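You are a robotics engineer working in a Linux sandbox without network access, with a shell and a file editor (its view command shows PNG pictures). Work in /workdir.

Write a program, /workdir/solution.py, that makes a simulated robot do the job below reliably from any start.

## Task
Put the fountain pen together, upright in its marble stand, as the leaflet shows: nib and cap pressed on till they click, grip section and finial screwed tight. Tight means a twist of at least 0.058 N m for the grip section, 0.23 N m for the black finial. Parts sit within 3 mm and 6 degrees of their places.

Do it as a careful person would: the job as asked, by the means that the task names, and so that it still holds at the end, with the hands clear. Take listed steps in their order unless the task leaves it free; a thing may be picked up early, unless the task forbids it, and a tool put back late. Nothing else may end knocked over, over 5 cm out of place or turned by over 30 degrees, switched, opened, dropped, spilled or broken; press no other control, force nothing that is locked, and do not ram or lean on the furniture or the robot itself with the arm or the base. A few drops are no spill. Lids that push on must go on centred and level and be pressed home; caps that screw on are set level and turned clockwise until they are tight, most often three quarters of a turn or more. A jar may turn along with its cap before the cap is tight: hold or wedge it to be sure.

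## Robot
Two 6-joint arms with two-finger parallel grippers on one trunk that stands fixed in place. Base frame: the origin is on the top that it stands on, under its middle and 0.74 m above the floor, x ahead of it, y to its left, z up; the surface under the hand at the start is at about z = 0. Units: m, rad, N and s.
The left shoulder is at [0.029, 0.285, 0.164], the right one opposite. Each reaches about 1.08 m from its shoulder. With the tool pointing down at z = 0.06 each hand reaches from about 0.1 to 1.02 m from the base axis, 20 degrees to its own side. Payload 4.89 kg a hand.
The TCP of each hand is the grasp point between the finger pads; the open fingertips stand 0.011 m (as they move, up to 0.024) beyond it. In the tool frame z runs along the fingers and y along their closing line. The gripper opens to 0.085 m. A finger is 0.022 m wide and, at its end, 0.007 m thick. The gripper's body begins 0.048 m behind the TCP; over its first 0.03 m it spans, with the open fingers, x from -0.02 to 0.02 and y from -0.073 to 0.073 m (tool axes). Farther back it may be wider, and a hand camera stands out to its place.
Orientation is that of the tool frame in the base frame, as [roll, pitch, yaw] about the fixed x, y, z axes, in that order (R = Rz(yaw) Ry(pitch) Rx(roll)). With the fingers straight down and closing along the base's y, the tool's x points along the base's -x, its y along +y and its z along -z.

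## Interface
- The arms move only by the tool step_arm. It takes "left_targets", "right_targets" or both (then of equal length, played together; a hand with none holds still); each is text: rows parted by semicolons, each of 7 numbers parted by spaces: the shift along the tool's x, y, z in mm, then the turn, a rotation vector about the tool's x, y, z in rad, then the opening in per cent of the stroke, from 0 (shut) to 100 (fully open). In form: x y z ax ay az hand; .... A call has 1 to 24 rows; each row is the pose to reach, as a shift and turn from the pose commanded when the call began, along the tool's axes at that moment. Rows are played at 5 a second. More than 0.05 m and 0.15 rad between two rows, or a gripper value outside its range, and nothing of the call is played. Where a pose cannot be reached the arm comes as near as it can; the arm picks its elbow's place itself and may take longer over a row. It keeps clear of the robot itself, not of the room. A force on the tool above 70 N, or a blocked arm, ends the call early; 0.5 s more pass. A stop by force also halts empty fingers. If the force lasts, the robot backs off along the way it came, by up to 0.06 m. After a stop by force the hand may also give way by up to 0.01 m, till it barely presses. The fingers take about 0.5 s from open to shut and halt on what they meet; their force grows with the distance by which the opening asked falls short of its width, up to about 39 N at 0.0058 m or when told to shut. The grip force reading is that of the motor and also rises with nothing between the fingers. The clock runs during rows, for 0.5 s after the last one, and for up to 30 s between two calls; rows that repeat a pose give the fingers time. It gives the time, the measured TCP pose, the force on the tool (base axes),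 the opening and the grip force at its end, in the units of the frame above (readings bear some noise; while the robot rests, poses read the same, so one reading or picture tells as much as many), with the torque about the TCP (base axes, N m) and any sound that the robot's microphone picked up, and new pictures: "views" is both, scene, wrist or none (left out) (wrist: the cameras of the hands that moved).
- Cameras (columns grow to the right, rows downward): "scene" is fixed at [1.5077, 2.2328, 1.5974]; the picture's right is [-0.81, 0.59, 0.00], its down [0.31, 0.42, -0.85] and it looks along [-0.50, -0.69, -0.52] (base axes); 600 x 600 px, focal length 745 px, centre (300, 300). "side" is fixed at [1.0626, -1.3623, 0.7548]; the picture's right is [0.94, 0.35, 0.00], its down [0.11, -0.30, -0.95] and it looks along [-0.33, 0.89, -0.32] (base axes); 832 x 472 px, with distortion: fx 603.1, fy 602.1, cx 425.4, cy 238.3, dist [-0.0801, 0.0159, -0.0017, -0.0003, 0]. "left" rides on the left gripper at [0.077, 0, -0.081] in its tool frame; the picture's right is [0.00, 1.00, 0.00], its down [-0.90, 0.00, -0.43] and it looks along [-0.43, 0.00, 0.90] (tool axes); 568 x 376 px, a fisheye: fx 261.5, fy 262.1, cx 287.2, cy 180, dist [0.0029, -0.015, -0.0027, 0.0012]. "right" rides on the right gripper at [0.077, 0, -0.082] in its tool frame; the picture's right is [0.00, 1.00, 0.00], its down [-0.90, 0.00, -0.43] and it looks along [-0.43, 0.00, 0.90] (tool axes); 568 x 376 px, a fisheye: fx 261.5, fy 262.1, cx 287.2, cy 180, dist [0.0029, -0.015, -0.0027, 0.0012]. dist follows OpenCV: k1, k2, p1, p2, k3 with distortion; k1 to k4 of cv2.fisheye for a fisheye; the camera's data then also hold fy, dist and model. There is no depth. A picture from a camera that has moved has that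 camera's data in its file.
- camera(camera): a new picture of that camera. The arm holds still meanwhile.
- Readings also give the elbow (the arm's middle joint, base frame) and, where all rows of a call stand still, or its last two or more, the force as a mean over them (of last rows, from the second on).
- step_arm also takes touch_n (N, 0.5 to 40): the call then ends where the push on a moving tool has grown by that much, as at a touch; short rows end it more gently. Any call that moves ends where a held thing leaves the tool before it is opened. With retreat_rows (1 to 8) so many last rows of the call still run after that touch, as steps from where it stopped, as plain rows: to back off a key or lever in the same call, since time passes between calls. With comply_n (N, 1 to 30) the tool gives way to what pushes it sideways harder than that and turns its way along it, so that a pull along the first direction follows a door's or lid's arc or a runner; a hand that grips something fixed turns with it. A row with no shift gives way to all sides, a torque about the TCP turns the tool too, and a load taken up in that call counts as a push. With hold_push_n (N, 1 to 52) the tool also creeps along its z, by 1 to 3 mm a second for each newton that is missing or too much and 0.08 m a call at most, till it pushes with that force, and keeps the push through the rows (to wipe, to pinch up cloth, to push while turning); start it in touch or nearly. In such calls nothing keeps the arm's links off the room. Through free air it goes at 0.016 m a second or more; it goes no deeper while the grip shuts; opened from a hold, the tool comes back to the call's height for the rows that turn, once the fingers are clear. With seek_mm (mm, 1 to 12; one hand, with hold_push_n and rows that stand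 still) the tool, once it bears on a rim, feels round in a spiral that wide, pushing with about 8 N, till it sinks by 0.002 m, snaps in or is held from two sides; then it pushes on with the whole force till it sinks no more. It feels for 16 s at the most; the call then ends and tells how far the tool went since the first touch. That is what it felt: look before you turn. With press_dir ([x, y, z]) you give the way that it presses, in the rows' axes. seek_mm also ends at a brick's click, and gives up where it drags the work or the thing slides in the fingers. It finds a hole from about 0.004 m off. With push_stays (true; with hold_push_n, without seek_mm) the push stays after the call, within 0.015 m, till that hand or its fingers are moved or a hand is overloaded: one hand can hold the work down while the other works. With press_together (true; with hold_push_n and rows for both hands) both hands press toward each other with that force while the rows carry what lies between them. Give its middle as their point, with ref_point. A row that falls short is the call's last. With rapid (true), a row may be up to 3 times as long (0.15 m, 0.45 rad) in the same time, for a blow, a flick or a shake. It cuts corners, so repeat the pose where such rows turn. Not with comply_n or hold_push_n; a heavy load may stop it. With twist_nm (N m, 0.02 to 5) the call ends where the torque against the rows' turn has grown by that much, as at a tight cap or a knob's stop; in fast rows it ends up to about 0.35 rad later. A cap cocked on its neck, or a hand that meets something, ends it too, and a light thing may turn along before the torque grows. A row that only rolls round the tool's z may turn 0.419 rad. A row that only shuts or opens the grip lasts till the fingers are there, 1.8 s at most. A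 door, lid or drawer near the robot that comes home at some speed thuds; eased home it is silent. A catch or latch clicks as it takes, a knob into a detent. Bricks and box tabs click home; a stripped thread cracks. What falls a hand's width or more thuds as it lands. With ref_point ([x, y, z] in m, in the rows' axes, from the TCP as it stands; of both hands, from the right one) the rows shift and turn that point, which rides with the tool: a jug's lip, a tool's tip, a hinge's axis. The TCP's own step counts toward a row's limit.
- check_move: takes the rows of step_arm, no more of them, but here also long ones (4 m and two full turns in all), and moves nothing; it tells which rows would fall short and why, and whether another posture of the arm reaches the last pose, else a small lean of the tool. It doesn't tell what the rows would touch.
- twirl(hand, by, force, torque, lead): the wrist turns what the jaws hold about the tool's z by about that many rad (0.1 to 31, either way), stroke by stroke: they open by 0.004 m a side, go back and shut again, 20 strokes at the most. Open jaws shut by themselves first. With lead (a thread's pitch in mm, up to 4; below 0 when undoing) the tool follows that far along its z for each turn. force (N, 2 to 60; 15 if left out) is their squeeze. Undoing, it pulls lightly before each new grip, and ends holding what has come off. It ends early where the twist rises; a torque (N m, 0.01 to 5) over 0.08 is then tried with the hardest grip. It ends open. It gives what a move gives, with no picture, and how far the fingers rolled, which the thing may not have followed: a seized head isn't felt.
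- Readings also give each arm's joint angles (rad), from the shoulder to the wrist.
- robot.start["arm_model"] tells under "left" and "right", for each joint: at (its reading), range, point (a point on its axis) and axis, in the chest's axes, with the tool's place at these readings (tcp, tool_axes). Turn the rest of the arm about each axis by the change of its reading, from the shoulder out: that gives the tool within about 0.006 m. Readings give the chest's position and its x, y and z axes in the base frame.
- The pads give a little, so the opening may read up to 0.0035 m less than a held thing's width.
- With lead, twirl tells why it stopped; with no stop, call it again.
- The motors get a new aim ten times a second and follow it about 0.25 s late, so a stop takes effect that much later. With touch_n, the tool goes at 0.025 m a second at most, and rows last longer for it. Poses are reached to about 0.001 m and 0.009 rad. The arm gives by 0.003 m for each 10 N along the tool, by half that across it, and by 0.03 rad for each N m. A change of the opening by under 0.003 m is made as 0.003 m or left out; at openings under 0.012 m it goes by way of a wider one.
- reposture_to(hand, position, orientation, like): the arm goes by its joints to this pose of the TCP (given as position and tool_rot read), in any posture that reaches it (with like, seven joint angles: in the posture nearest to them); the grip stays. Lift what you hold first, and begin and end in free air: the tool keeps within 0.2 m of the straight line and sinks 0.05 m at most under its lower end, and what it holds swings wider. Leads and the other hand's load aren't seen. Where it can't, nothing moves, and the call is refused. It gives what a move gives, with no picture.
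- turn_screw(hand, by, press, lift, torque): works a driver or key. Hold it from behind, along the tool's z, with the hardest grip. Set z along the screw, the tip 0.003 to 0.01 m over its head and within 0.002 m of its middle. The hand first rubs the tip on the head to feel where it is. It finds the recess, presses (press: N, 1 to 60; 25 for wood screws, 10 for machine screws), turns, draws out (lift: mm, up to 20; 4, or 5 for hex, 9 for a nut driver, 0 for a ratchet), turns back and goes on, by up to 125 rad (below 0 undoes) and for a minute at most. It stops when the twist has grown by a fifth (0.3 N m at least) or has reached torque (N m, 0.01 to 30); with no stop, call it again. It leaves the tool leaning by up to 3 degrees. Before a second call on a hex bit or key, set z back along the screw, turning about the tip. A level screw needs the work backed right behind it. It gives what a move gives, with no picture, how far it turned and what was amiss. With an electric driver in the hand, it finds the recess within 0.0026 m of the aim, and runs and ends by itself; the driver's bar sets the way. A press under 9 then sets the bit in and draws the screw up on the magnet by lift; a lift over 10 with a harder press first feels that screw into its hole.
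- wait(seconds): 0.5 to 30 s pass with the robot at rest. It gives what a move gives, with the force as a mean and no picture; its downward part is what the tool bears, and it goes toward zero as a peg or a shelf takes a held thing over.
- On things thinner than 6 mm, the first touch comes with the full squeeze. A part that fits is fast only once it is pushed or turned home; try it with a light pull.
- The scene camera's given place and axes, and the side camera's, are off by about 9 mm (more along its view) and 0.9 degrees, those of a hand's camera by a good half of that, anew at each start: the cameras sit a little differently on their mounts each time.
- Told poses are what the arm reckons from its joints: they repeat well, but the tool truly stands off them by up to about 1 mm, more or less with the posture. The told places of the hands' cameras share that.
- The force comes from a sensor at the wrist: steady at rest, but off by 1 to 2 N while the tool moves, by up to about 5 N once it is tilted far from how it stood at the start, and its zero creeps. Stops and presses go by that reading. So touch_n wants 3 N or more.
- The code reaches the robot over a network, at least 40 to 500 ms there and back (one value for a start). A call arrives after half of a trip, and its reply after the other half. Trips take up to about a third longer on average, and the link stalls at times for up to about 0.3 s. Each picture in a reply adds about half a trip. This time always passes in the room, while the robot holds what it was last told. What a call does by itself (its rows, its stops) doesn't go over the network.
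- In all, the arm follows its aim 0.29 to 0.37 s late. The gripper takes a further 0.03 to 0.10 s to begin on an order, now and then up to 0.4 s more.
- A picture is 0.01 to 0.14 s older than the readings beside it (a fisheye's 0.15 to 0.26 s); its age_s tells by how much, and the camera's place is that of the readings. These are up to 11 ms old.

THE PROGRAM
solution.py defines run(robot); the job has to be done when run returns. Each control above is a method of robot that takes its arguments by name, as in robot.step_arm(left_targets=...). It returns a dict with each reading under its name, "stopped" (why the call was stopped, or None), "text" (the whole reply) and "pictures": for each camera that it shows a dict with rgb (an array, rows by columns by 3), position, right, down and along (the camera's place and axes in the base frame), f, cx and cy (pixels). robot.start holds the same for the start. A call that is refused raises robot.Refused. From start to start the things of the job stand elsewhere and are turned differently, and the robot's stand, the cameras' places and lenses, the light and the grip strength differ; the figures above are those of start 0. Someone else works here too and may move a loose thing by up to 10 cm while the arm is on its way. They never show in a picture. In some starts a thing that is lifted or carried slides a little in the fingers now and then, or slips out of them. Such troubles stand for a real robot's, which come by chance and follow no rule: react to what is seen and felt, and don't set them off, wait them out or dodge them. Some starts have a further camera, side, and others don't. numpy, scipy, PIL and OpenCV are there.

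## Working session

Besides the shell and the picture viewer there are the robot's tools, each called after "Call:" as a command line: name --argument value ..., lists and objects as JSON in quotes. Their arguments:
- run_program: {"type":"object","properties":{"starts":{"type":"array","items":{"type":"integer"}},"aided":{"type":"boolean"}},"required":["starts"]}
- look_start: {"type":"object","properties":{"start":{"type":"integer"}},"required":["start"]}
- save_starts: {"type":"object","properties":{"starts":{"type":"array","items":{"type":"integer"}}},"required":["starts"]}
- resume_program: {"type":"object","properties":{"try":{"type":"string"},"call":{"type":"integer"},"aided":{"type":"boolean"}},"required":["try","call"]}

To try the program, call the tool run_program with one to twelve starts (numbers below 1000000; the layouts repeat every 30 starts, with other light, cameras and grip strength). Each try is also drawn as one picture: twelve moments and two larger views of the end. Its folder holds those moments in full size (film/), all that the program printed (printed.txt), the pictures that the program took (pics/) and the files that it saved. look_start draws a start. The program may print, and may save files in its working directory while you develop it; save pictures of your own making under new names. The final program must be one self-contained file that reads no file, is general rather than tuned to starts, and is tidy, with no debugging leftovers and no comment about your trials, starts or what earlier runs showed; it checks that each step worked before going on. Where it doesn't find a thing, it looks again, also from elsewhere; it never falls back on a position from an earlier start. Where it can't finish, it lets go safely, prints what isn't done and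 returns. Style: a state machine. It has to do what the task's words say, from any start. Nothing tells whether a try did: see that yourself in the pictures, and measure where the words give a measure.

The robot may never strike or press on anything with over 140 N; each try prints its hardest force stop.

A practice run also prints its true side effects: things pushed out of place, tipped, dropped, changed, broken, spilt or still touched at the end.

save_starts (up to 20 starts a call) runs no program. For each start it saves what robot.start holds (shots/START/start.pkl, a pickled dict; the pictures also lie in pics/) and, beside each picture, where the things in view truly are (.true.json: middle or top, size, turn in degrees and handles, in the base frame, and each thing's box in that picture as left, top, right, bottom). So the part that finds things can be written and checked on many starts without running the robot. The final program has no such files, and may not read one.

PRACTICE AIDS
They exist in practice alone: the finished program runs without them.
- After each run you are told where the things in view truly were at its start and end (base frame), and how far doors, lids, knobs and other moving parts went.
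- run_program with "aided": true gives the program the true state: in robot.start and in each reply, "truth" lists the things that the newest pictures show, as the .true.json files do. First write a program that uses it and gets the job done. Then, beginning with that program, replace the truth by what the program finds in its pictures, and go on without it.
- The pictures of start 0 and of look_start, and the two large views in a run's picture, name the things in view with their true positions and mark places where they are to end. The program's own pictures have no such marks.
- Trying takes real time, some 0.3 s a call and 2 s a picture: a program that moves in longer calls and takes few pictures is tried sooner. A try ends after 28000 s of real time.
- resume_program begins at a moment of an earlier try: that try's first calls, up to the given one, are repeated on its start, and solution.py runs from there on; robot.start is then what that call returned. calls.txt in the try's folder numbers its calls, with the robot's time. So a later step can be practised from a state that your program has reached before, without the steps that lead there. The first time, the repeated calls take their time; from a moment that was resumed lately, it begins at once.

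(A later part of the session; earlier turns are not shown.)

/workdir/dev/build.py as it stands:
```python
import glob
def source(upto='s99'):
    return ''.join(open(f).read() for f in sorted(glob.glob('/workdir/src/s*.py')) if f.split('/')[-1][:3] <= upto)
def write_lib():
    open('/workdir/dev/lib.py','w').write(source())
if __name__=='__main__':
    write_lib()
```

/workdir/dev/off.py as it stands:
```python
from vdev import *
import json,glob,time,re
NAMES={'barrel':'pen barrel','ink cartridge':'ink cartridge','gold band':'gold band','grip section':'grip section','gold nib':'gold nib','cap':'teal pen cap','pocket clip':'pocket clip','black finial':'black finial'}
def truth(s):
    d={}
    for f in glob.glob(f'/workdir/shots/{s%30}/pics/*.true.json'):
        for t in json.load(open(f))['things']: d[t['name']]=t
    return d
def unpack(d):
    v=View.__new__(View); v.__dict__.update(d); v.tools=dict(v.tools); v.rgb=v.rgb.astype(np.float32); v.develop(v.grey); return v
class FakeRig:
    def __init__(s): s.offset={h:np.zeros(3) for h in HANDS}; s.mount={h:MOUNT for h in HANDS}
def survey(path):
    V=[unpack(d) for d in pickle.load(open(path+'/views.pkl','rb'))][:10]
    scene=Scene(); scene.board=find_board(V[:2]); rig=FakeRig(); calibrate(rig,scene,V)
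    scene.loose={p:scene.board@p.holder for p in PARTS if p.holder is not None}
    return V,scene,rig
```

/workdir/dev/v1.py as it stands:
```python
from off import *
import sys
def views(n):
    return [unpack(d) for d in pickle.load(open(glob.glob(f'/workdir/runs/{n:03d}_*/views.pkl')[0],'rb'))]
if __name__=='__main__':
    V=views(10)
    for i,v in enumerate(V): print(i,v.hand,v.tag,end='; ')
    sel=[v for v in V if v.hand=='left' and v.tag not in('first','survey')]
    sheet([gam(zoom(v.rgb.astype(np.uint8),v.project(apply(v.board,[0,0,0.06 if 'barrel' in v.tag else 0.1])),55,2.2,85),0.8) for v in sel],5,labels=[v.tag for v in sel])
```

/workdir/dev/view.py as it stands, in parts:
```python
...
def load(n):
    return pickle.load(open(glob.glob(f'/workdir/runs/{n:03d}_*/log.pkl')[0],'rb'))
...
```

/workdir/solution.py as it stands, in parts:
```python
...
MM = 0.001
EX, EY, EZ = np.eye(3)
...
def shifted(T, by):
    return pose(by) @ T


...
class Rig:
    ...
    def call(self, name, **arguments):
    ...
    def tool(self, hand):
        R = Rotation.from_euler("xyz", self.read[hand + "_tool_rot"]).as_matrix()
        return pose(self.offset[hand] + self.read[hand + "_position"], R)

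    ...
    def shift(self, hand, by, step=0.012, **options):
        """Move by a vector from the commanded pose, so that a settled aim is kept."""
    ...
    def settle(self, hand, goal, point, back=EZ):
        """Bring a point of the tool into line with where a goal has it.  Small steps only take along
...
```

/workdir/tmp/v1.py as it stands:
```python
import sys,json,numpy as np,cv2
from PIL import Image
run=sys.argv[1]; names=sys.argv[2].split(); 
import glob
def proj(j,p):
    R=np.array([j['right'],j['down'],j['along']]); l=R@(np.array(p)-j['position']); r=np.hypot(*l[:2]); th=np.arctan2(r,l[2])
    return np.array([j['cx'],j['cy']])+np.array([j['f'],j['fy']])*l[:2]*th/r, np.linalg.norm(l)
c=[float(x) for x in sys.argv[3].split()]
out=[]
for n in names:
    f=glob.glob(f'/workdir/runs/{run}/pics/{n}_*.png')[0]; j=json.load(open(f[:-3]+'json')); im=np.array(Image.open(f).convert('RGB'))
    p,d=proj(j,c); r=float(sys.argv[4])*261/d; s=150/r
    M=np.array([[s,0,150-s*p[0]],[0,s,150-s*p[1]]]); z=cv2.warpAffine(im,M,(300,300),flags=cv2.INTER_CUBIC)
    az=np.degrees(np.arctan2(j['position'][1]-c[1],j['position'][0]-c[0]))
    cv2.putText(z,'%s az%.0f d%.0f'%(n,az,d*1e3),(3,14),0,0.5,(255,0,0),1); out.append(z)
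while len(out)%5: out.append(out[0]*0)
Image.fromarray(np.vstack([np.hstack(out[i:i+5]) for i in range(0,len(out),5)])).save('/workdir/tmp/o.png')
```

Call:
run_program --starts '[216,217,218,219,220,221,222,223,224,225,226,227]'

```text
start 216: the program ran to its end; ended at 955 s after 416 calls; force stops 0; side effects: none; picture: runs/069_start216/film.png
truly, at the start (base frame, m): pen barrel middle [0.595, -0.07, 0.053], turned 90.0 degrees; ink cartridge middle [0.595, -0.15, 0.05], turned 90.0 degrees; gold band middle [0.495, -0.07, 0.024], turned 90.0 degrees; pocket clip middle [0.448, 0.184, 0.018], turned -130.0 degrees; grip section middle [0.592, 0.106, 0.016], turned 58.0 degrees; gold nib middle [0.538, 0.339, 0.014], turned -41.0 degrees; teal pen cap middle [0.61, 0.22, 0.019], turned 76.0 degrees; black finial middle [0.636, 0.048, 0.018], turned 139.0 degrees; marble pen stand middle [0.505, 0.05, 0.035], turned 90.0 degrees; fountain pen board middle [0.515, 0.05, 0.03], turned 90.0 degrees; fountain pen leaflet middle [0.239, 0.05, 0.133], turned 90.0 degrees
truly, at the end (base frame, m): pen barrel middle [0.505, 0.05, 0.075], turned 88.0 degrees; ink cartridge middle [0.506, 0.05, 0.084], turned 93.0 degrees; gold band middle [0.506, 0.05, 0.104], turned 88.0 degrees; pocket clip middle [0.448, 0.184, 0.018], turned -130.0 degrees; grip section middle [0.505, 0.05, 0.121], turned -55.0 degrees; gold nib middle [0.635, 0.1, 0.014], turned -41.0 degrees; teal pen cap middle [0.61, 0.22, 0.019], turned 76.0 degrees; black finial middle [0.636, 0.048, 0.018], turned 139.0 degrees
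Not done: pick did not succeed; the last trouble: None; not put on: gold nib, cap, pocket clip, black finial.

start 217: the program ran to its end; ended at 1309 s after 571 calls; force stops 0; side effects: none; picture: runs/069_start217/film.png
truly, at the start (base frame, m): pen barrel middle [0.545, -0.02, 0.053], turned 90.0 degrees; ink cartridge middle [0.545, -0.1, 0.05], turned 90.0 degrees; gold band middle [0.445, -0.02, 0.024], turned 90.0 degrees; pocket clip middle [0.421, 0.276, 0.018], turned -53.0 degrees; grip section middle [0.484, -0.142, 0.016], turned 35.0 degrees; gold nib middle [0.594, 0.282, 0.014], turned 21.0 degrees; teal pen cap middle [0.571, 0.013, 0.019], turned -80.0 degrees; black finial middle [0.393, 0.019, 0.018], turned -178.0 degrees; marble pen stand middle [0.455, 0.1, 0.035], turned 90.0 degrees; fountain pen board middle [0.465, 0.1, 0.03], turned 90.0 degrees
truly, at the end (base frame, m): pen barrel middle [0.456, 0.1, 0.075], turned -177.0 degrees; ink cartridge middle [0.455, 0.1, 0.084], turned 176.0 degrees; gold band middle [0.456, 0.1, 0.104], turned -177.0 degrees; pocket clip middle [0.458, 0.101, 0.154], turned 90.0 degrees; grip section middle [0.456, 0.1, 0.121], turned 82.0 degrees; teal pen cap middle [0.456, 0.1, 0.145], turned -57.0 degrees; black finial middle [0.456, 0.1, 0.185], turned -167.0 degrees
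The pen is put together.

start 218: the program ran to its end; ended at 1176 s after 566 calls; force stops 0; side effects: none; picture: runs/069_start218/film.png
truly, at the start (base frame, m): pen barrel middle [0.595, -0.02, 0.053], turned 90.0 degrees; ink cartridge middle [0.595, -0.1, 0.05], turned 90.0 degrees; gold band middle [0.495, -0.02, 0.024], turned 90.0 degrees; pocket clip middle [0.628, -0.068, 0.018], turned 10.0 degrees; grip section middle [0.589, 0.036, 0.016], turned 48.0 degrees; gold nib middle [0.568, 0.124, 0.014], turned -19.0 degrees; teal pen cap middle [0.65, 0.253, 0.019], turned 37.0 degrees; black finial middle [0.463, 0.333, 0.018], turned -105.0 degrees; marble pen stand middle [0.505, 0.1, 0.035], turned 90.0 degrees; fountain pen board middle [0.515, 0.1, 0.03], turned 90.0 degrees
truly, at the end (base frame, m): pen barrel middle [0.506, 0.101, 0.075], turned -139.0 degrees; ink cartridge middle [0.506, 0.101, 0.084], turned -132.0 degrees; gold band middle [0.506, 0.101, 0.104], turned -140.0 degrees; pocket clip middle [0.507, 0.101, 0.154], turned 90.0 degrees; grip section middle [0.506, 0.101, 0.121], turned -93.0 degrees; teal pen cap middle [0.506, 0.101, 0.145], turned 110.0 degrees; black finial middle [0.506, 0.101, 0.185], turned -96.0 degrees
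The pen is put together.

start 219: the program ran to its end; ended at 1119 s after 557 calls; force stops 0; side effects: none; picture: runs/069_start219/film.png
truly, at the start (base frame, m): pen barrel middle [0.595, -0.12, 0.053], turned 90.0 degrees; ink cartridge middle [0.595, -0.2, 0.05], turned 90.0 degrees; gold band middle [0.495, -0.12, 0.024], turned 90.0 degrees; pocket clip middle [0.531, -0.181, 0.018], turned -58.0 degrees; grip section middle [0.423, 0.134, 0.016], turned 0.0 degrees; gold nib middle [0.428, 0.09, 0.014], turned -87.0 degrees; teal pen cap middle [0.631, 0.109, 0.019], turned -65.0 degrees; black finial middle [0.622, 0.263, 0.018], turned -17.0 degrees; marble pen stand middle [0.505, 0.0, 0.035], turned 90.0 degrees; fountain pen board middle [0.515, 0.0, 0.03], turned 90.0 degrees; fountain pen leaflet middle [0.239, 0.0, 0.133], turned 90.0 degrees
truly, at the end (base frame, m): pen barrel middle [0.505, -0.001, 0.075], turned 132.0 degrees; ink cartridge middle [0.504, -0.001, 0.084], turned 129.0 degrees; gold band middle [0.504, -0.001, 0.104], turned 132.0 degrees; pocket clip middle [0.506, 0.0, 0.154], turned 90.0 degrees; grip section middle [0.505, -0.001, 0.121], turned 77.0 degrees; teal pen cap middle [0.505, 0.0, 0.145], turned 145.0 degrees; black finial middle [0.505, 0.0, 0.185], turned -11.0 degrees
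The pen is put together.

start 220: the program ran to its end; ended at 1415 s after 576 calls; force stops 0; side effects: none; picture: runs/069_start220/film.png
truly, at the start (base frame, m): pen barrel middle [0.545, -0.07, 0.053], turned 90.0 degrees; ink cartridge middle [0.545, -0.15, 0.05], turned 90.0 degrees; gold band middle [0.445, -0.07, 0.024], turned 90.0 degrees; pocket clip middle [0.471, -0.134, 0.018], turned 142.0 degrees; grip section middle [0.392, 0.005, 0.016], turned 20.0 degrees; gold nib middle [0.404, -0.113, 0.014], turned 65.0 degrees; teal pen cap middle [0.549, 0.325, 0.019], turned 122.0 degrees; black finial middle [0.379, 0.293, 0.018], turned 53.0 degrees; marble pen stand middle [0.455, 0.05, 0.035], turned 90.0 degrees; fountain pen board middle [0.465, 0.05, 0.03], turned 90.0 degrees; fountain pen leaflet middle [0.189, 0.05, 0.133], turned 90.0 degrees
truly, at the end (base frame, m): pen barrel middle [0.455, 0.05, 0.075], turned -180.0 degrees; ink cartridge middle [0.456, 0.05, 0.084], turned -163.0 degrees; gold band middle [0.455, 0.051, 0.104], turned -164.0 degrees; pocket clip middle [0.457, 0.05, 0.154], turned 90.0 degrees; grip section middle [0.455, 0.05, 0.121], turned 37.0 degrees; gold nib middle [0.455, 0.05, 0.146], turned 91.0 degrees; teal pen cap middle [0.455, 0.05, 0.145], turned -104.0 degrees; black finial middle [0.455, 0.05, 0.185], turned 13.0 degrees
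The pen is put together.

start 221: the program ran to its end; ended at 1392 s after 557 calls; force stops 0; side effects: none; picture: runs/069_start221/film.png
truly, at the start (base frame, m): pen barrel middle [0.545, -0.22, 0.053], turned 90.0 degrees; ink cartridge middle [0.545, -0.3, 0.05], turned 90.0 degrees; gold band middle [0.445, -0.22, 0.024], turned 90.0 degrees; pocket clip middle [0.537, -0.118, 0.018], turned -72.0 degrees; grip section middle [0.611, -0.074, 0.016], turned 42.0 degrees; gold nib middle [0.362, -0.244, 0.014], turned 42.0 degrees; teal pen cap middle [0.531, 0.204, 0.019], turned 57.0 degrees; black finial middle [0.48, 0.191, 0.018], turned -113.0 degrees; marble pen stand middle [0.455, -0.1, 0.035], turned 90.0 degrees; fountain pen board middle [0.465, -0.1, 0.03], turned 90.0 degrees; fountain pen leaflet middle [0.189, -0.1, 0.133], turned 90.0 degrees
truly, at the end (base frame, m): pen barrel middle [0.456, -0.1, 0.075], turned 138.0 degrees; ink cartridge middle [0.455, -0.1, 0.084], turned 133.0 degrees; gold band middle [0.455, -0.099, 0.104], turned 138.0 degrees; pocket clip middle [0.457, -0.1, 0.154], turned 89.0 degrees; grip section middle [0.456, -0.1, 0.121], turned 61.0 degrees; teal pen cap middle [0.456, -0.1, 0.145], turned -144.0 degrees; black finial middle [0.456, -0.1, 0.185], turned -55.0 degrees
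The pen is put together.

start 222: the program ran to its end; ended at 1393 s after 480 calls; force stops 0; side effects: none; picture: runs/069_start222/film.png
truly, at the start (base frame, m): pen barrel middle [0.545, -0.02, 0.053], turned 90.0 degrees; ink cartridge middle [0.545, -0.1, 0.05], turned 90.0 degrees; gold band middle [0.445, -0.02, 0.024], turned 90.0 degrees; pocket clip middle [0.393, 0.234, 0.018], turned 57.0 degrees; grip section middle [0.508, -0.077, 0.016], turned -53.0 degrees; gold nib middle [0.511, 0.369, 0.014], turned -78.0 degrees; teal pen cap middle [0.594, 0.016, 0.019], turned -80.0 degrees; black finial middle [0.585, 0.35, 0.018], turned 35.0 degrees; marble pen stand middle [0.455, 0.1, 0.035], turned 90.0 degrees; fountain pen board middle [0.465, 0.1, 0.03], turned 90.0 degrees; fountain pen leaflet middle [0.189, 0.1, 0.133], turned 90.0 degrees
truly, at the end (base frame, m): pen barrel middle [0.548, 0.065, 0.017], turned 48.0 degrees; ink cartridge middle [0.562, 0.053, 0.016], turned 48.0 degrees; gold band middle [0.452, 0.097, 0.064], turned 86.0 degrees; pocket clip middle [0.393, 0.234, 0.018], turned 57.0 degrees; grip section middle [0.508, -0.077, 0.016], turned -53.0 degrees; gold nib middle [0.511, 0.369, 0.014], turned -78.0 degrees; teal pen cap middle [0.594, 0.016, 0.019], turned -80.0 degrees; black finial middle [0.585, 0.35, 0.018], turned 35.0 degrees
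Not done: search did not succeed; the last trouble: None; not put on: gold band, grip section, gold nib, cap, pocket clip, black finial.

start 223: the program ran to its end; ended at 1166 s after 565 calls; force stops 0; side effects: none; picture: runs/069_start223/film.png
truly, at the start (base frame, m): pen barrel middle [0.595, -0.02, 0.053], turned 90.0 degrees; ink cartridge middle [0.595, -0.1, 0.05], turned 90.0 degrees; gold band middle [0.495, -0.02, 0.024], turned 90.0 degrees; pocket clip middle [0.469, 0.304, 0.018], turned 21.0 degrees; grip section middle [0.604, 0.051, 0.016], turned 53.0 degrees; gold nib middle [0.685, 0.331, 0.014], turned -36.0 degrees; teal pen cap middle [0.454, 0.176, 0.019], turned 6.0 degrees; black finial middle [0.613, 0.214, 0.02], turned -78.0 degrees; marble pen stand middle [0.505, 0.1, 0.035], turned 90.0 degrees; fountain pen board middle [0.515, 0.1, 0.03], turned 90.0 degrees
truly, at the end (base frame, m): pen barrel middle [0.505, 0.1, 0.075], turned -147.0 degrees; ink cartridge middle [0.505, 0.1, 0.084], turned -153.0 degrees; gold band middle [0.505, 0.1, 0.104], turned -147.0 degrees; pocket clip middle [0.507, 0.1, 0.154], turned 90.0 degrees; grip section middle [0.505, 0.1, 0.121], turned 64.0 degrees; gold nib middle [0.505, 0.1, 0.146], turned 91.0 degrees; teal pen cap middle [0.505, 0.1, 0.145], turned -42.0 degrees; black finial middle [0.505, 0.1, 0.185], turned -73.0 degrees
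The pen is put together.

start 224: the program ran to its end; ended at 1151 s after 537 calls; force stops 0; side effects: none; picture: runs/069_start224/film.png
truly, at the start (base frame, m): pen barrel middle [0.545, -0.12, 0.053], turned 90.0 degrees; ink cartridge middle [0.545, -0.2, 0.05], turned 90.0 degrees; gold band middle [0.445, -0.12, 0.024], turned 90.0 degrees; pocket clip middle [0.37, 0.251, 0.018], turned 113.0 degrees; grip section middle [0.497, 0.106, 0.016], turned -9.0 degrees; gold nib middle [0.482, 0.257, 0.014], turned -59.0 degrees; teal pen cap middle [0.555, -0.024, 0.019], turned 140.0 degrees; black finial middle [0.384, -0.04, 0.018], turned 125.0 degrees; marble pen stand middle [0.455, 0.0, 0.035], turned 90.0 degrees; fountain pen board middle [0.465, 0.0, 0.03], turned 90.0 degrees
truly, at the end (base frame, m): pen barrel middle [0.456, 0.0, 0.075], turned 94.0 degrees; ink cartridge middle [0.456, -0.001, 0.084], turned 100.0 degrees; gold band middle [0.456, 0.0, 0.104], turned 92.0 degrees; pocket clip middle [0.458, 0.0, 0.154], turned 89.0 degrees; grip section middle [0.456, 0.0, 0.121], turned 50.0 degrees; gold nib middle [0.456, 0.0, 0.146], turned 90.0 degrees; teal pen cap middle [0.456, 0.0, 0.145], turned 124.0 degrees; black finial middle [0.456, 0.0, 0.185], turned 123.0 degrees
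The pen is put together.

start 225: the program ran to its end; ended at 1223 s after 532 calls; force stops 0; side effects: none; picture: runs/069_start225/film.png
truly, at the start (base frame, m): pen barrel middle [0.595, -0.02, 0.053], turned 90.0 degrees; ink cartridge middle [0.595, -0.1, 0.05], turned 90.0 degrees; gold band middle [0.495, -0.02, 0.024], turned 90.0 degrees; pocket clip middle [0.406, 0.313, 0.018], turned 20.0 degrees; grip section middle [0.677, 0.034, 0.016], turned -45.0 degrees; gold nib middle [0.611, 0.322, 0.014], turned 26.0 degrees; teal pen cap middle [0.447, 0.315, 0.019], turned -92.0 degrees; black finial middle [0.526, 0.365, 0.018], turned -134.0 degrees; marble pen stand middle [0.505, 0.1, 0.035], turned 90.0 degrees; fountain pen board middle [0.515, 0.1, 0.03], turned 90.0 degrees
truly, at the end (base frame, m): pen barrel middle [0.506, 0.1, 0.075], turned 125.0 degrees; ink cartridge middle [0.506, 0.101, 0.084], turned 132.0 degrees; gold band middle [0.506, 0.1, 0.104], turned 125.0 degrees; pocket clip middle [0.507, 0.1, 0.154], turned 91.0 degrees; grip section middle [0.506, 0.1, 0.121], turned 8.0 degrees; gold nib middle [0.506, 0.1, 0.146], turned 89.0 degrees; teal pen cap middle [0.506, 0.1, 0.145], turned 120.0 degrees; black finial middle [0.506, 0.1, 0.185], turned -153.0 degrees
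The pen is put together.

start 226: the program ran to its end; ended at 1543 s after 502 calls; force stops 0; side effects: none; picture: runs/069_start226/film.png
truly, at the start (base frame, m): pen barrel middle [0.545, -0.02, 0.053], turned 90.0 degrees; ink cartridge middle [0.545, -0.1, 0.05], turned 90.0 degrees; gold band middle [0.445, -0.02, 0.024], turned 90.0 degrees; pocket clip middle [0.566, 0.153, 0.018], turned -165.0 degrees; grip section middle [0.455, -0.194, 0.016], turned -32.0 degrees; gold nib middle [0.593, 0.339, 0.014], turned -9.0 degrees; teal pen cap middle [0.571, 0.099, 0.019], turned -56.0 degrees; black finial middle [0.457, 0.33, 0.018], turned -54.0 degrees; marble pen stand middle [0.455, 0.1, 0.035], turned 90.0 degrees; fountain pen board middle [0.465, 0.1, 0.03], turned 90.0 degrees; fountain pen leaflet middle [0.189, 0.1, 0.133], turned 90.0 degrees
truly, at the end (base frame, m): pen barrel middle [0.512, 0.084, 0.033], turned -36.0 degrees; ink cartridge middle [0.521, 0.087, 0.028], turned -31.0 degrees; gold band middle [0.456, 0.099, 0.064], turned 91.0 degrees; pocket clip middle [0.566, 0.153, 0.018], turned -165.0 degrees; grip section middle [0.455, -0.194, 0.016], turned -32.0 degrees; gold nib middle [0.593, 0.339, 0.014], turned -9.0 degrees; teal pen cap middle [0.58, 0.086, 0.019], turned -55.0 degrees; black finial middle [0.457, 0.33, 0.018], turned -54.0 degrees
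Not done: search did not succeed; the last trouble: the stand is not where it was; not put on: gold band, grip section, gold nib, cap, pocket clip, black finial.

start 227: the program ran to its end; ended at 1108 s after 528 calls; force stops 0; side effects: none; picture: runs/069_start227/film.png
truly, at the start (base frame, m): pen barrel middle [0.545, -0.22, 0.053], turned 90.0 degrees; ink cartridge middle [0.545, -0.3, 0.05], turned 90.0 degrees; gold band middle [0.445, -0.22, 0.024], turned 90.0 degrees; pocket clip middle [0.448, 0.146, 0.018], turned 150.0 degrees; grip section middle [0.352, -0.211, 0.016], turned -90.0 degrees; gold nib middle [0.392, -0.211, 0.014], turned 2.0 degrees; teal pen cap middle [0.566, 0.148, 0.019], turned -82.0 degrees; black finial middle [0.494, 0.086, 0.018], turned -30.0 degrees; marble pen stand middle [0.455, -0.1, 0.035], turned 90.0 degrees; fountain pen leaflet middle [0.189, -0.1, 0.133], turned 90.0 degrees; fountain pen board middle [0.465, -0.1, 0.03], turned 90.0 degrees
truly, at the end (base frame, m): pen barrel middle [0.455, -0.101, 0.075], turned 137.0 degrees; ink cartridge middle [0.454, -0.101, 0.084], turned 133.0 degrees; gold band middle [0.455, -0.1, 0.104], turned 137.0 degrees; pocket clip middle [0.456, -0.101, 0.154], turned 90.0 degrees; grip section middle [0.455, -0.101, 0.121], turned 55.0 degrees; teal pen cap middle [0.455, -0.101, 0.145], turned 179.0 degrees; black finial middle [0.455, -0.101, 0.185], turned -31.0 degrees
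The pen is put together.
```

```bash
cd /workdir; for s in 216 222 226; do echo $s; ls runs/069_start$s/pics | grep png | tr '\n' ' ' | sed 's/.png//g; s/_left/l/g; s/_right/r/g' | cut -c1-900; echo; done
```

```text
216
000l 000r 000_scene 000_side 002l 005r 009l 011l 014l 016l 020r 023r 026r 028r 031r 033r 036r 046l 047r 051l 052r 065l 066r 073r 075r 078r 088l 089r 092l 093r 109l 110r 116r 119r 121r 131l 132r 135l 136r 143l 144r 149l 152l 157r 166l 167r 170l 171r 177l 178r 184l 185r 191l 192r 217l 218r 255l 257l 259l 270l 272l 276r 286l 287r 298l 300l 302l 314l 316l 318l 329l 331l 333l 344l 346l 349l 361l 364l 367l 379l 381l 383l 393l 395l 399l 410l 413l 417l 428l 430l 432l 443l 445l 448l 460l 463l 

222
000l 000r 000_scene 000_side 002l 005r 010l 012l 015l 017l 021r 024r 027r 029r 032r 034r 037r 047l 048r 051l 052r 061l 062r 066r 069r 071r 081l 082r 085l 086r 094l 095r 099r 101r 104r 112l 113r 116l 117r 127l 128r 133l 134r 159l 161l 163l 171l 172r 176l 177r 187l 188r 192l 193r 199l 200r 206l 208l 212l 215l 217l 221l 223l 225l 232l 233r 240l 241r 247l 248r 252l 255l 258l 260l 263l 267l 270l 274r 277l 280l 282l 286r 290l 295r 299l 303r 308l 312r 315l 317l 321l 325r 328l 334l 335r 340l 341r 346l 347r 351l 353l 356l 360l 362l 365l 368l 371r 375l 378r 382l 385l 388l 392r 396l 400r 403l 406r 411r 414r 418l 424l 425r 431l 432r 437l 438r 443l 445l 448l 451l 453l 455l 458l 463r 466l 469r 472l 476r 480l 484r 488l 492r 495l 498r 501l 506l 507r 512l 513r 520l 521r 526l 528l 531l 

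226
000l 000r 000_scene 000_side 002l 005r 009l 011l 014l 016l 020r 023r 026r 028r 031r 033r 036r 046l 047r 050l 051r 062l 063r 069r 071r 075r 084l 085r 091l 092r 099l 100r 103l 107l 110l 115r 126l 127r 130l 131r 144l 145r 150r 152r 156r 165l 166r 169l 170r 186l 187r 195l 196r 204l 205r 210l 211r 220l 221r 224l 225r 234l 235r 242l 243r 248l 249r 255l 257l 260l 264l 266l 268l 270l 273l 277l 278r 281l 283r 289l 290r 292l 295l 297l 299l 302l 306l 308l 311l 314l 319r 322l 326r 330l 335r 339l 343r 347l 352r 355l 358r 361l 367l 368r 373l 374r 379l 380r 384l 386l 389l 391l 393l 396l 400l 402l 405r 408l 412r 416l 420r 424l 428r 431l 434r 437l 441r 446l 447r 452l 453r 459l 460r 463l 466l 469l 474l 475r 477l 480l 484l 487l 489l 491l 493l 496r 499l 502r 507l 511r 515l 518r 521l 524r 528l 531r 536l 537r 539l 540r 543l 544r 549l 551l 554l 
```

View /workdir/runs/069_start222/film.png

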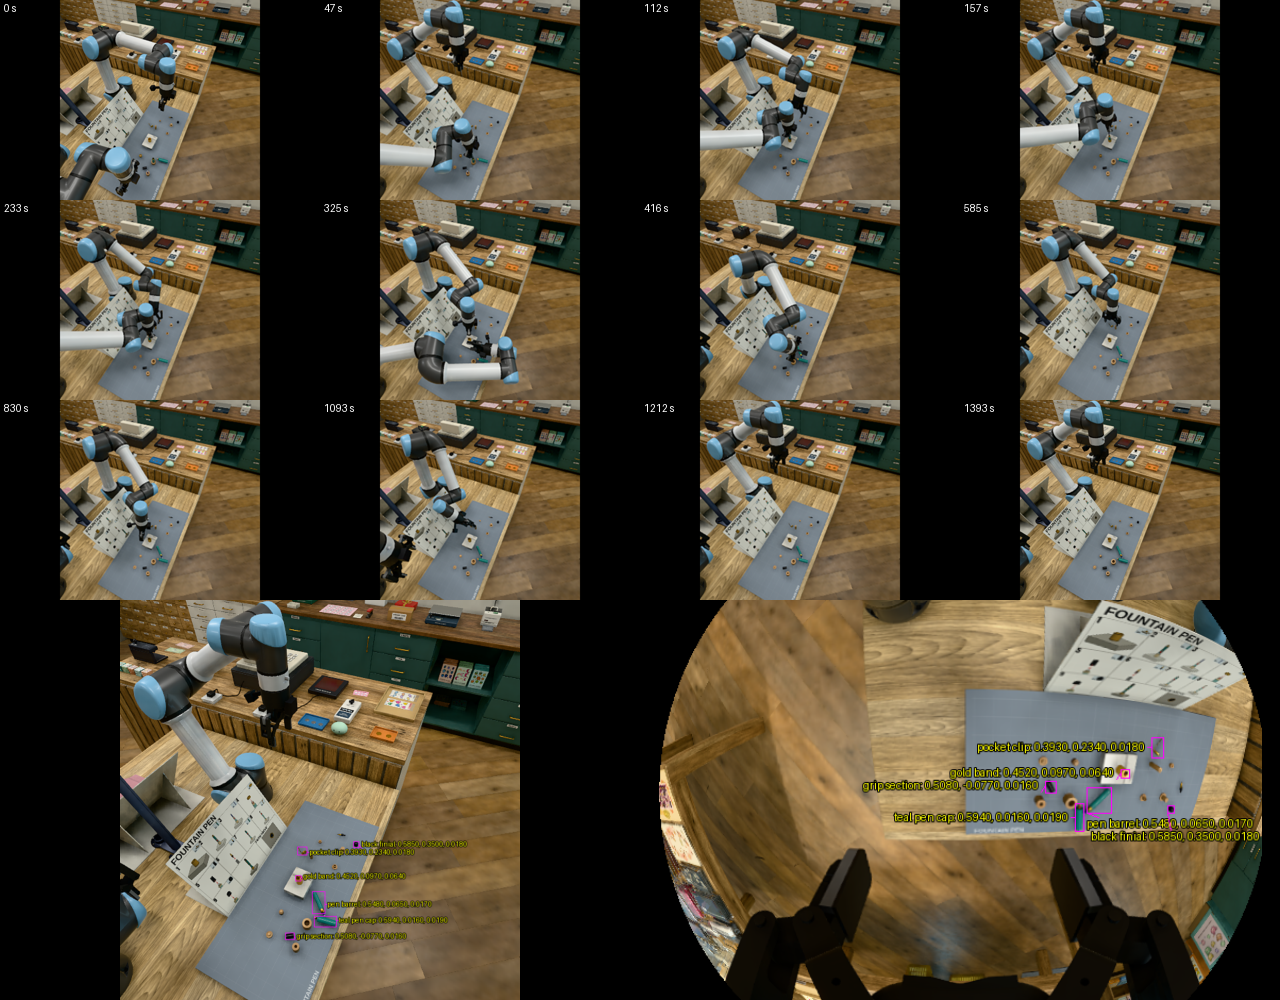

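```bash
cd /workdir; python tmp/v1.py 069_start222 "112 113 116 117 127 128 133 134 159 161 163 171 172 176 177" "0.455 0.1 0.105" 0.04; cp tmp/o.png tmp/o1.png; python tmp/v1.py 069_start226 "126 127 130 131 144 145 165 166 169 170 186 187 195 196 204" "0.455 0.1 0.105" 0.04; cp tmp/o.png tmp/o2.png
```

```text
(no output)
```

View /workdir/tmp/o1.png

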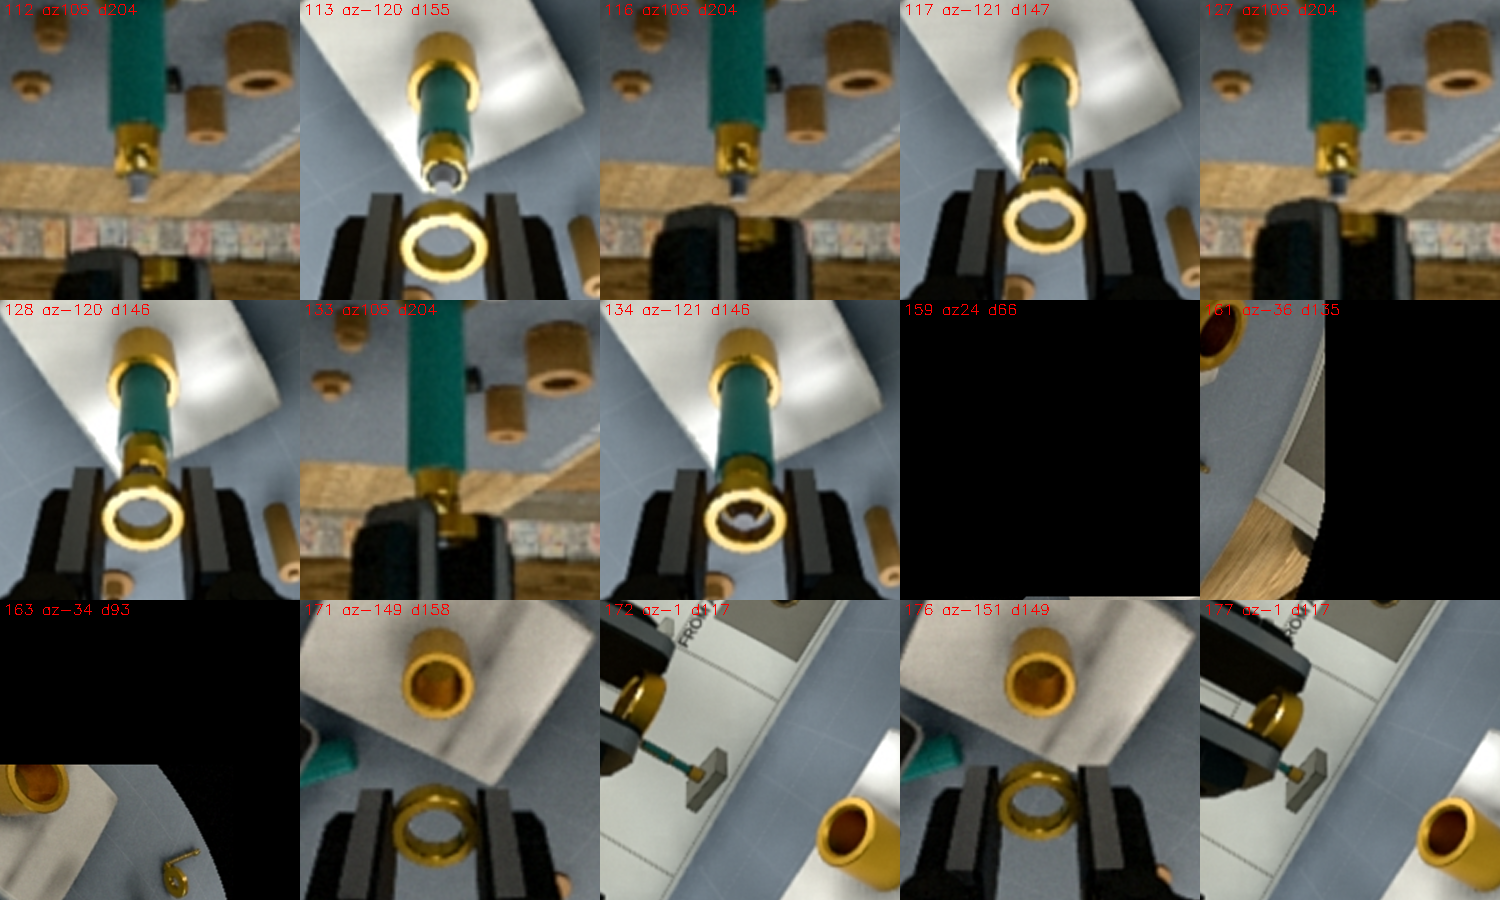

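View /workdir/tmp/o2.png

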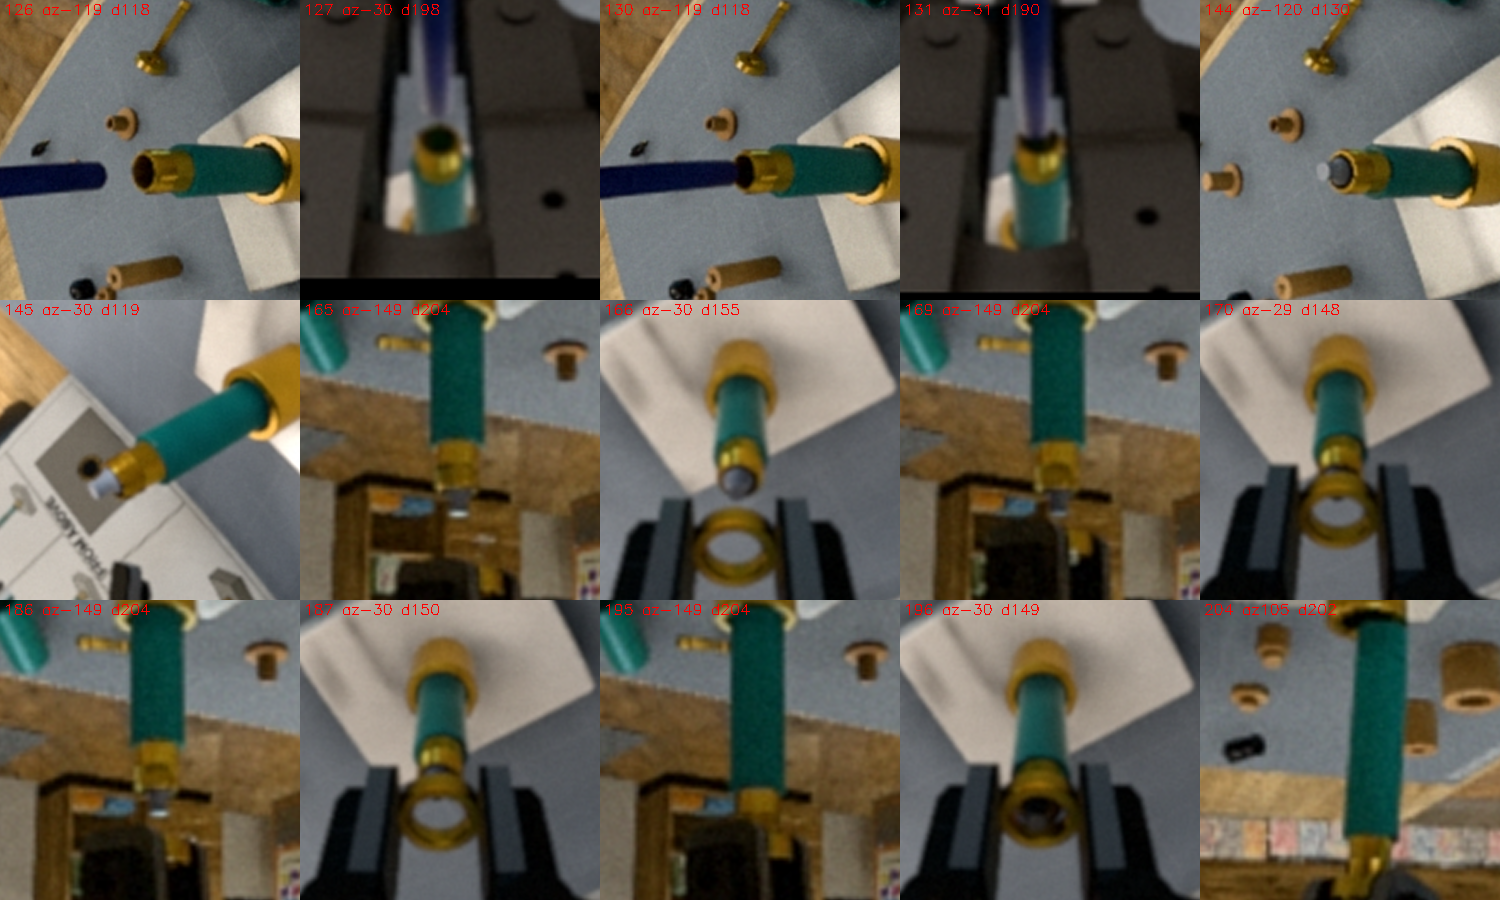

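```bash
cd /workdir; python tmp/v1.py 069_start216 "286 287" "0.505 0.05 0.15" 0.035; for f in runs/0[456]*/log.txt; do n=$(grep -c "band INSERT" $f); l=$(grep -A3 "band INSERT" $f | grep -c "#[0-9]* .*F\["); [ $n -gt 1 -o $l -gt 0 ] && echo $f $n && grep -A4 "band INSERT" $f | grep -v "^band\|^--" | cut -c1-150 | head -5; done 2>/dev/null | head -70; grep -n camera runs/069_start222/calls.txt | sed -n 36,42p; sed -n 100,122p runs/069_start222/calls.txt | tr '\n' ';'
```

```text
runs/049_start7/log.txt 2
  #113 stopped in row 10 (right hand): the force on the tool change  F[0.9, -0.9, 1.6] T[0.14, 0.13, 0.01] w18.9
  fit #116 0.83/75 all 0.74 [ -0.1  -0.4 115. ] tilt 0.5 spin 0 dhold [-0.4  0.1 -0.6] 1 st [ 0.1 -0.1] TRUE z117 t0 y0.0
  #121 stopped in row 11 (right hand): the force on the tool change  F[0.7, -0.1, 1.2] T[0.02, 0.11, 0.02] w18.9
  fit #125 0.90/44 all 0.80 [-0.4  0.2 95.1] tilt 0.1 spin 0  st [-0.2 -0.1] TRUE z95 t33 y1.0
runs/055_start44/log.txt 2
  #107 stopped in row 10 (right hand): the force on the tool change  F[-0.3, -0.4, 0.7] T[0.03, -0.07, 0.0] w19.5
  fit #110 0.54/90 all 0.66 [ -0.6   0.4 114.7] tilt 0.5 spin -0 dhold [-0.6  0.3 -0.5] 0 st [0.2 0.1] TRUE z116 t1 y0.0
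  fit #122 0.91/79 all 0.81 [ 0.2 -0.4 91.2] tilt 1.2 spin 0  st [-0.1 -0.1] TRUE z92 t0 y-1.0
tion FIND #122 t257 r705
runs/055_start48/log.txt 2
  #133 stopped in row 12 (right hand): the force on the tool change  F[-1.1, 0.5, 1.4] T[-0.08, -0.16, 0.01] w18.8
  fit #136 0.48/48 all 0.62 [  0.3   0.7 115.3] tilt 0.7 spin -0 dhold [ 0.2 -0.1  0.6] 0 st [ 0.3 -0.1] TRUE z115 t0 y0.0
  fit #150 0.89/86 all 0.80 [-0.3 -0.  91.8] tilt 0.3 spin 0  st [-0.3 -0.2] TRUE z92 t0 y0.0
tion FIND #150 t368 r955
runs/055_start54/log.txt 2
  fit #125 0.34/53 all 0.58 [  0.1   0.1 112. ] tilt 0.3 spin 0 dhold [-0.4  0.2 -0.3] 0 st [-0.1  0.3] TRUE z113 t1 y0.0
  fit #159 0.85/78 all 0.73 [ 0.1 -0.3 91.3] tilt 0.5 spin -0  st [-0. -0.] TRUE z92 t0 y0.0
tion FIND #159 t395 r1022
runs/056_start76/log.txt 4
  #116 stopped in row 11 (right hand): the force on the tool change  F[0.2, 0.0, 1.3] T[-0.04, 0.05, 0.01] w18.8
  fit #119 0.71/71 all 0.67 [  0.2   0.4 114.5] tilt 1.0 spin -0 dhold [-0.5  0.1 -0.7] 1 st [-0.1  0. ] TRUE z118 t1 y0.0
  #126 stopped in row 12 (right hand): the force on the tool change  F[-0.5, -0.5, 1.2] T[0.04, -0.02, 0.01] w18.8
  fit #129 0.70/71 all 0.66 [  0.3  -0.9 116. ] tilt 0.0 spin 0 dhold [ 0.2 -0.1  0.3] 0 st [0.1 0.2] TRUE z119 t2 y0.0
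  #140 stopped in row 11 (right hand): the force on the tool change  F[-0.4, -0.5, 1.4] T[0.02, 0.01, 0.0] w18.8
runs/056_start88/log.txt 1
  #113 stopped in row 11 (right hand): the force on the tool change  F[-0.5, 0.1, 0.7] T[0.05, -0.06, 0.0] w19.7
  fit #117 0.88/72 all 0.75 [-0.7 -0.  91.5] tilt 0.4 spin -0  st [0.1 0. ] TRUE z92 t0 y2.0
runs/061_start73/log.txt 2
  #102 stopped in row 10 (right hand): the force on the tool change  F[-0.2, -0.3, 1.2] T[0.03, 0.0, 0.01] w19.6
  fit #105 0.88/155 all 0.80 [ -0.7   0.8 115.9] tilt 0.8 spin 0 dhold [ 0.   0.  -0.1] 0 st [ 0.2 -0.1] TRUE z116 t1 y0.0
  fit #112 0.82/73 all 0.76 [ 0.2 -0.2 91.7] tilt 0.7 spin -0  st [-0.1 -0.1] TRUE z92 t0 y0.0
tion FIND #112 t257 r580
runs/061_start77/log.txt 1
  #116 stopped in row 11 (right hand): the force on the tool change  F[0.5, -0.1, 1.6] T[0.0, 0.0, -0.02] w18.9
  fit #120 0.78/66 all 0.73 [ 0.5 -0.4 91.5] tilt 0.5 spin -0  st [-0.2  0. ] TRUE z92 t0 y6.0
runs/064_start103/log.txt 2
  #109 stopped in row 11 (right hand): the force on the tool change  F[-1.2, 0.3, 1.4] T[-0.01, -0.17, 0.02] w19.6
  fit #112 0.81/78 all 0.79 [ -0.2  -0.5 114.7] tilt 0.2 spin 0 dhold [ 0.1 -0.  -0.2] 0 st [0.  0.2] TRUE z116 t2 y0.0
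  fit #120 0.86/64 all 0.81 [-0.6  0.3 90.8] tilt 0.5 spin -0  st [ 0.1 -0. ] TRUE z92 t0 y0.0
tion FIND #120 t267 r1034
runs/064_start97/log.txt 2
  #106 stopped in row 10 (right hand): the force on the tool change  F[-0.3, -0.1, 0.9] T[0.03, -0.03, 0.01] w18.7
  fit #109 0.58/59 all 0.69 [ -0.1  -0.2 116. ] tilt 1.1 spin -0 dhold [-0.5 -0.1  0.6] 1 st [-0.2 -0.2] TRUE z116 t1 y0.0
  fit #117 0.84/57 all 0.80 [ 0.2 -0.4 91.3] tilt 0.4 spin -0  st [ 0.2 -0.1] TRUE z92 t0 y0.0
tion FIND #117 t270 r1090
runs/066_start149/log.txt 3
  #103 stopped in row 10 (right hand): the force on the tool change  F[-0.4, -0.3, 1.6] T[0.04, -0.01, 0.02] w19.5
  fit #106 0.54/56 all 0.69 [ -0.6  -0.3 114.9] tilt 1.1 spin 0 dhold [-0.2  0.1 -0. ] 1 st [0.  0.2] TRUE z117 t1 y0.0
  #109 stopped in row 12 (right hand): the force on the tool change  F[-0.3, 0.3, 1.6] T[-0.02, 0.0, 0.01] w19.5
  fit #112 0.57/63 all 0.68 [ -0.1  -0.6 116.3] tilt 0.6 spin -0 dhold [ 0.4 -0.2  0.5] 1 st [-0.1 -0.1] TRUE z118 t1 y0.0
  fit #123 0.94/72 all 0.82 [-0.2 -0.2 91. ] tilt 0.7 spin -0  st [ 0. -0.] TRUE z92 t0 y0.0
runs/066_start153/log.txt 2
  #120 stopped in row 10 (right hand): the force on the tool change  F[-0.1, -0.3, 0.5] T[0.03, 0.0, 0.01] w18.8
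  fit #123 0.74/95 all 0.72 [ -0.4  -0.1 115.4] tilt 0.3 spin 0 dhold [ 0.   0.  -0.1] 0 st [-0.1  0. ] TRUE z116 t1 y0.0
  fit #137 0.77/71 all 0.77 [-0.1 -0.2 91.5] tilt 0.4 spin -0  st [-0.  -0.1] TRUE z92 t0 y-2.0
tion FIND #137 t249 r580
105:105 233.9 s camera
106:106 234.0 s camera
111:111 240.4 s camera
112:112 240.5 s camera
134:134 279.5 s camera
136:136 283.4 s camera
138:138 289.5 s camera
100 227.9 s step_arm;101 228.9 s step_arm;102 229.9 s step_arm;103 232.7 s step_arm;104 233.8 s step_arm;105 233.9 s camera;106 234.0 s camera;107 235.5 s step_arm;108 236.4 s step_arm;109 239.2 s step_arm;110 240.3 s step_arm;111 240.4 s camera;112 240.5 s camera;113 242.0 s step_arm;114 242.9 s step_arm;115 243.9 s step_arm;116 244.9 s step_arm;117 245.8 s step_arm;118 246.8 s step_arm;119 247.7 s step_arm;120 248.7 s step_arm;121 249.6 s step_arm;122 250.6 s step_arm;
```

View /workdir/tmp/o.png

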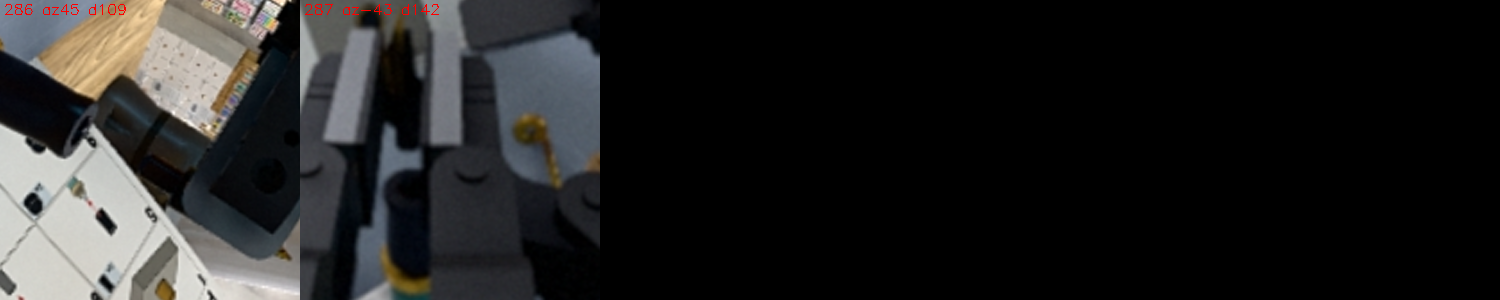

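```bash
cd /workdir; cat > tmp/x5.py <<'E'
exec(open('/workdir/dev/job.py').read())
st0=pickle.load(open('/workdir/shots/0/start.pkl','rb'))
class X:
    def __init__(s,robot):
        for k in('arm_model','chest position'): robot.start.setdefault(k,st0[k])
        s.rig=Rig(robot); s.h='right'; s.rig.opening['right']=0; s.t0=time.time()
        t=s.truth(); s.T0=s.rig.tool(s.h); s.z0=t['gold band']['foot_top_z'][0]-0.009; print('z0',s.z0,s.say(t))
    def truth(s): return {t['name']:t for t in s.rig.call('camera',camera='left').get('truth') or []}
    def say(s,t=None):
        t=t or s.truth(); return ' '.join('%s %s t%s'%(k.split()[-1],(np.array(t[k]['centre'])*1e3).round().astype(int),t[k]['tilt']) for k in('gold band','pen barrel','marble pen stand') if k in t)
    def z(s): return s.z0+s.rig.tool(s.h)[2,3]-s.T0[2,3]
    def at(s,x,y,z): return shifted(s.T0,[x*MM,y*MM,z*MM-s.z0])
    def go(s,x,y,z): s.rig.settle(s.h,s.at(x,y,z),np.zeros(3))
    def down(s,z,step,touch): return s.rig.shift(s.h,(z*MM-s.z())*EZ,step,touch_n=touch)
    def ft(s): return np.array(s.rig.read[s.h+'_contact_force']),np.array(s.rig.read[s.h+'_wrist_torque'])
def run(robot):
    x=X(robot); rig=x.rig
    for dx,dy in [(0,0),(1,0),(0,1),(-1,0),(0,-1),(2,0),(0,2),(-2,0),(0,-2),(1.4,1.4),(-1.4,-1.4),(1.4,-1.4),(-1.4,1.4),(0,0)]:
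        x.go(dx,dy,108); off=(rig.tool(x.h)-x.T0)[:2,3]*1e3; F0,T0=x.ft()
        st=x.down(99,0.0008,3); F,T=x.ft(); z=x.z()
        rig.shift(x.h,(0.108-z)*EZ)
        print(off.round(1),'stop' if st else 'thru','z%.1f'%(z*1e3),(F-F0).round(1),(T-T0).round(3),x.say(),'r%.0f'%(time.time()-x.t0))
E
cp tmp/x5.py solution.py
```

```text
(no output)
```

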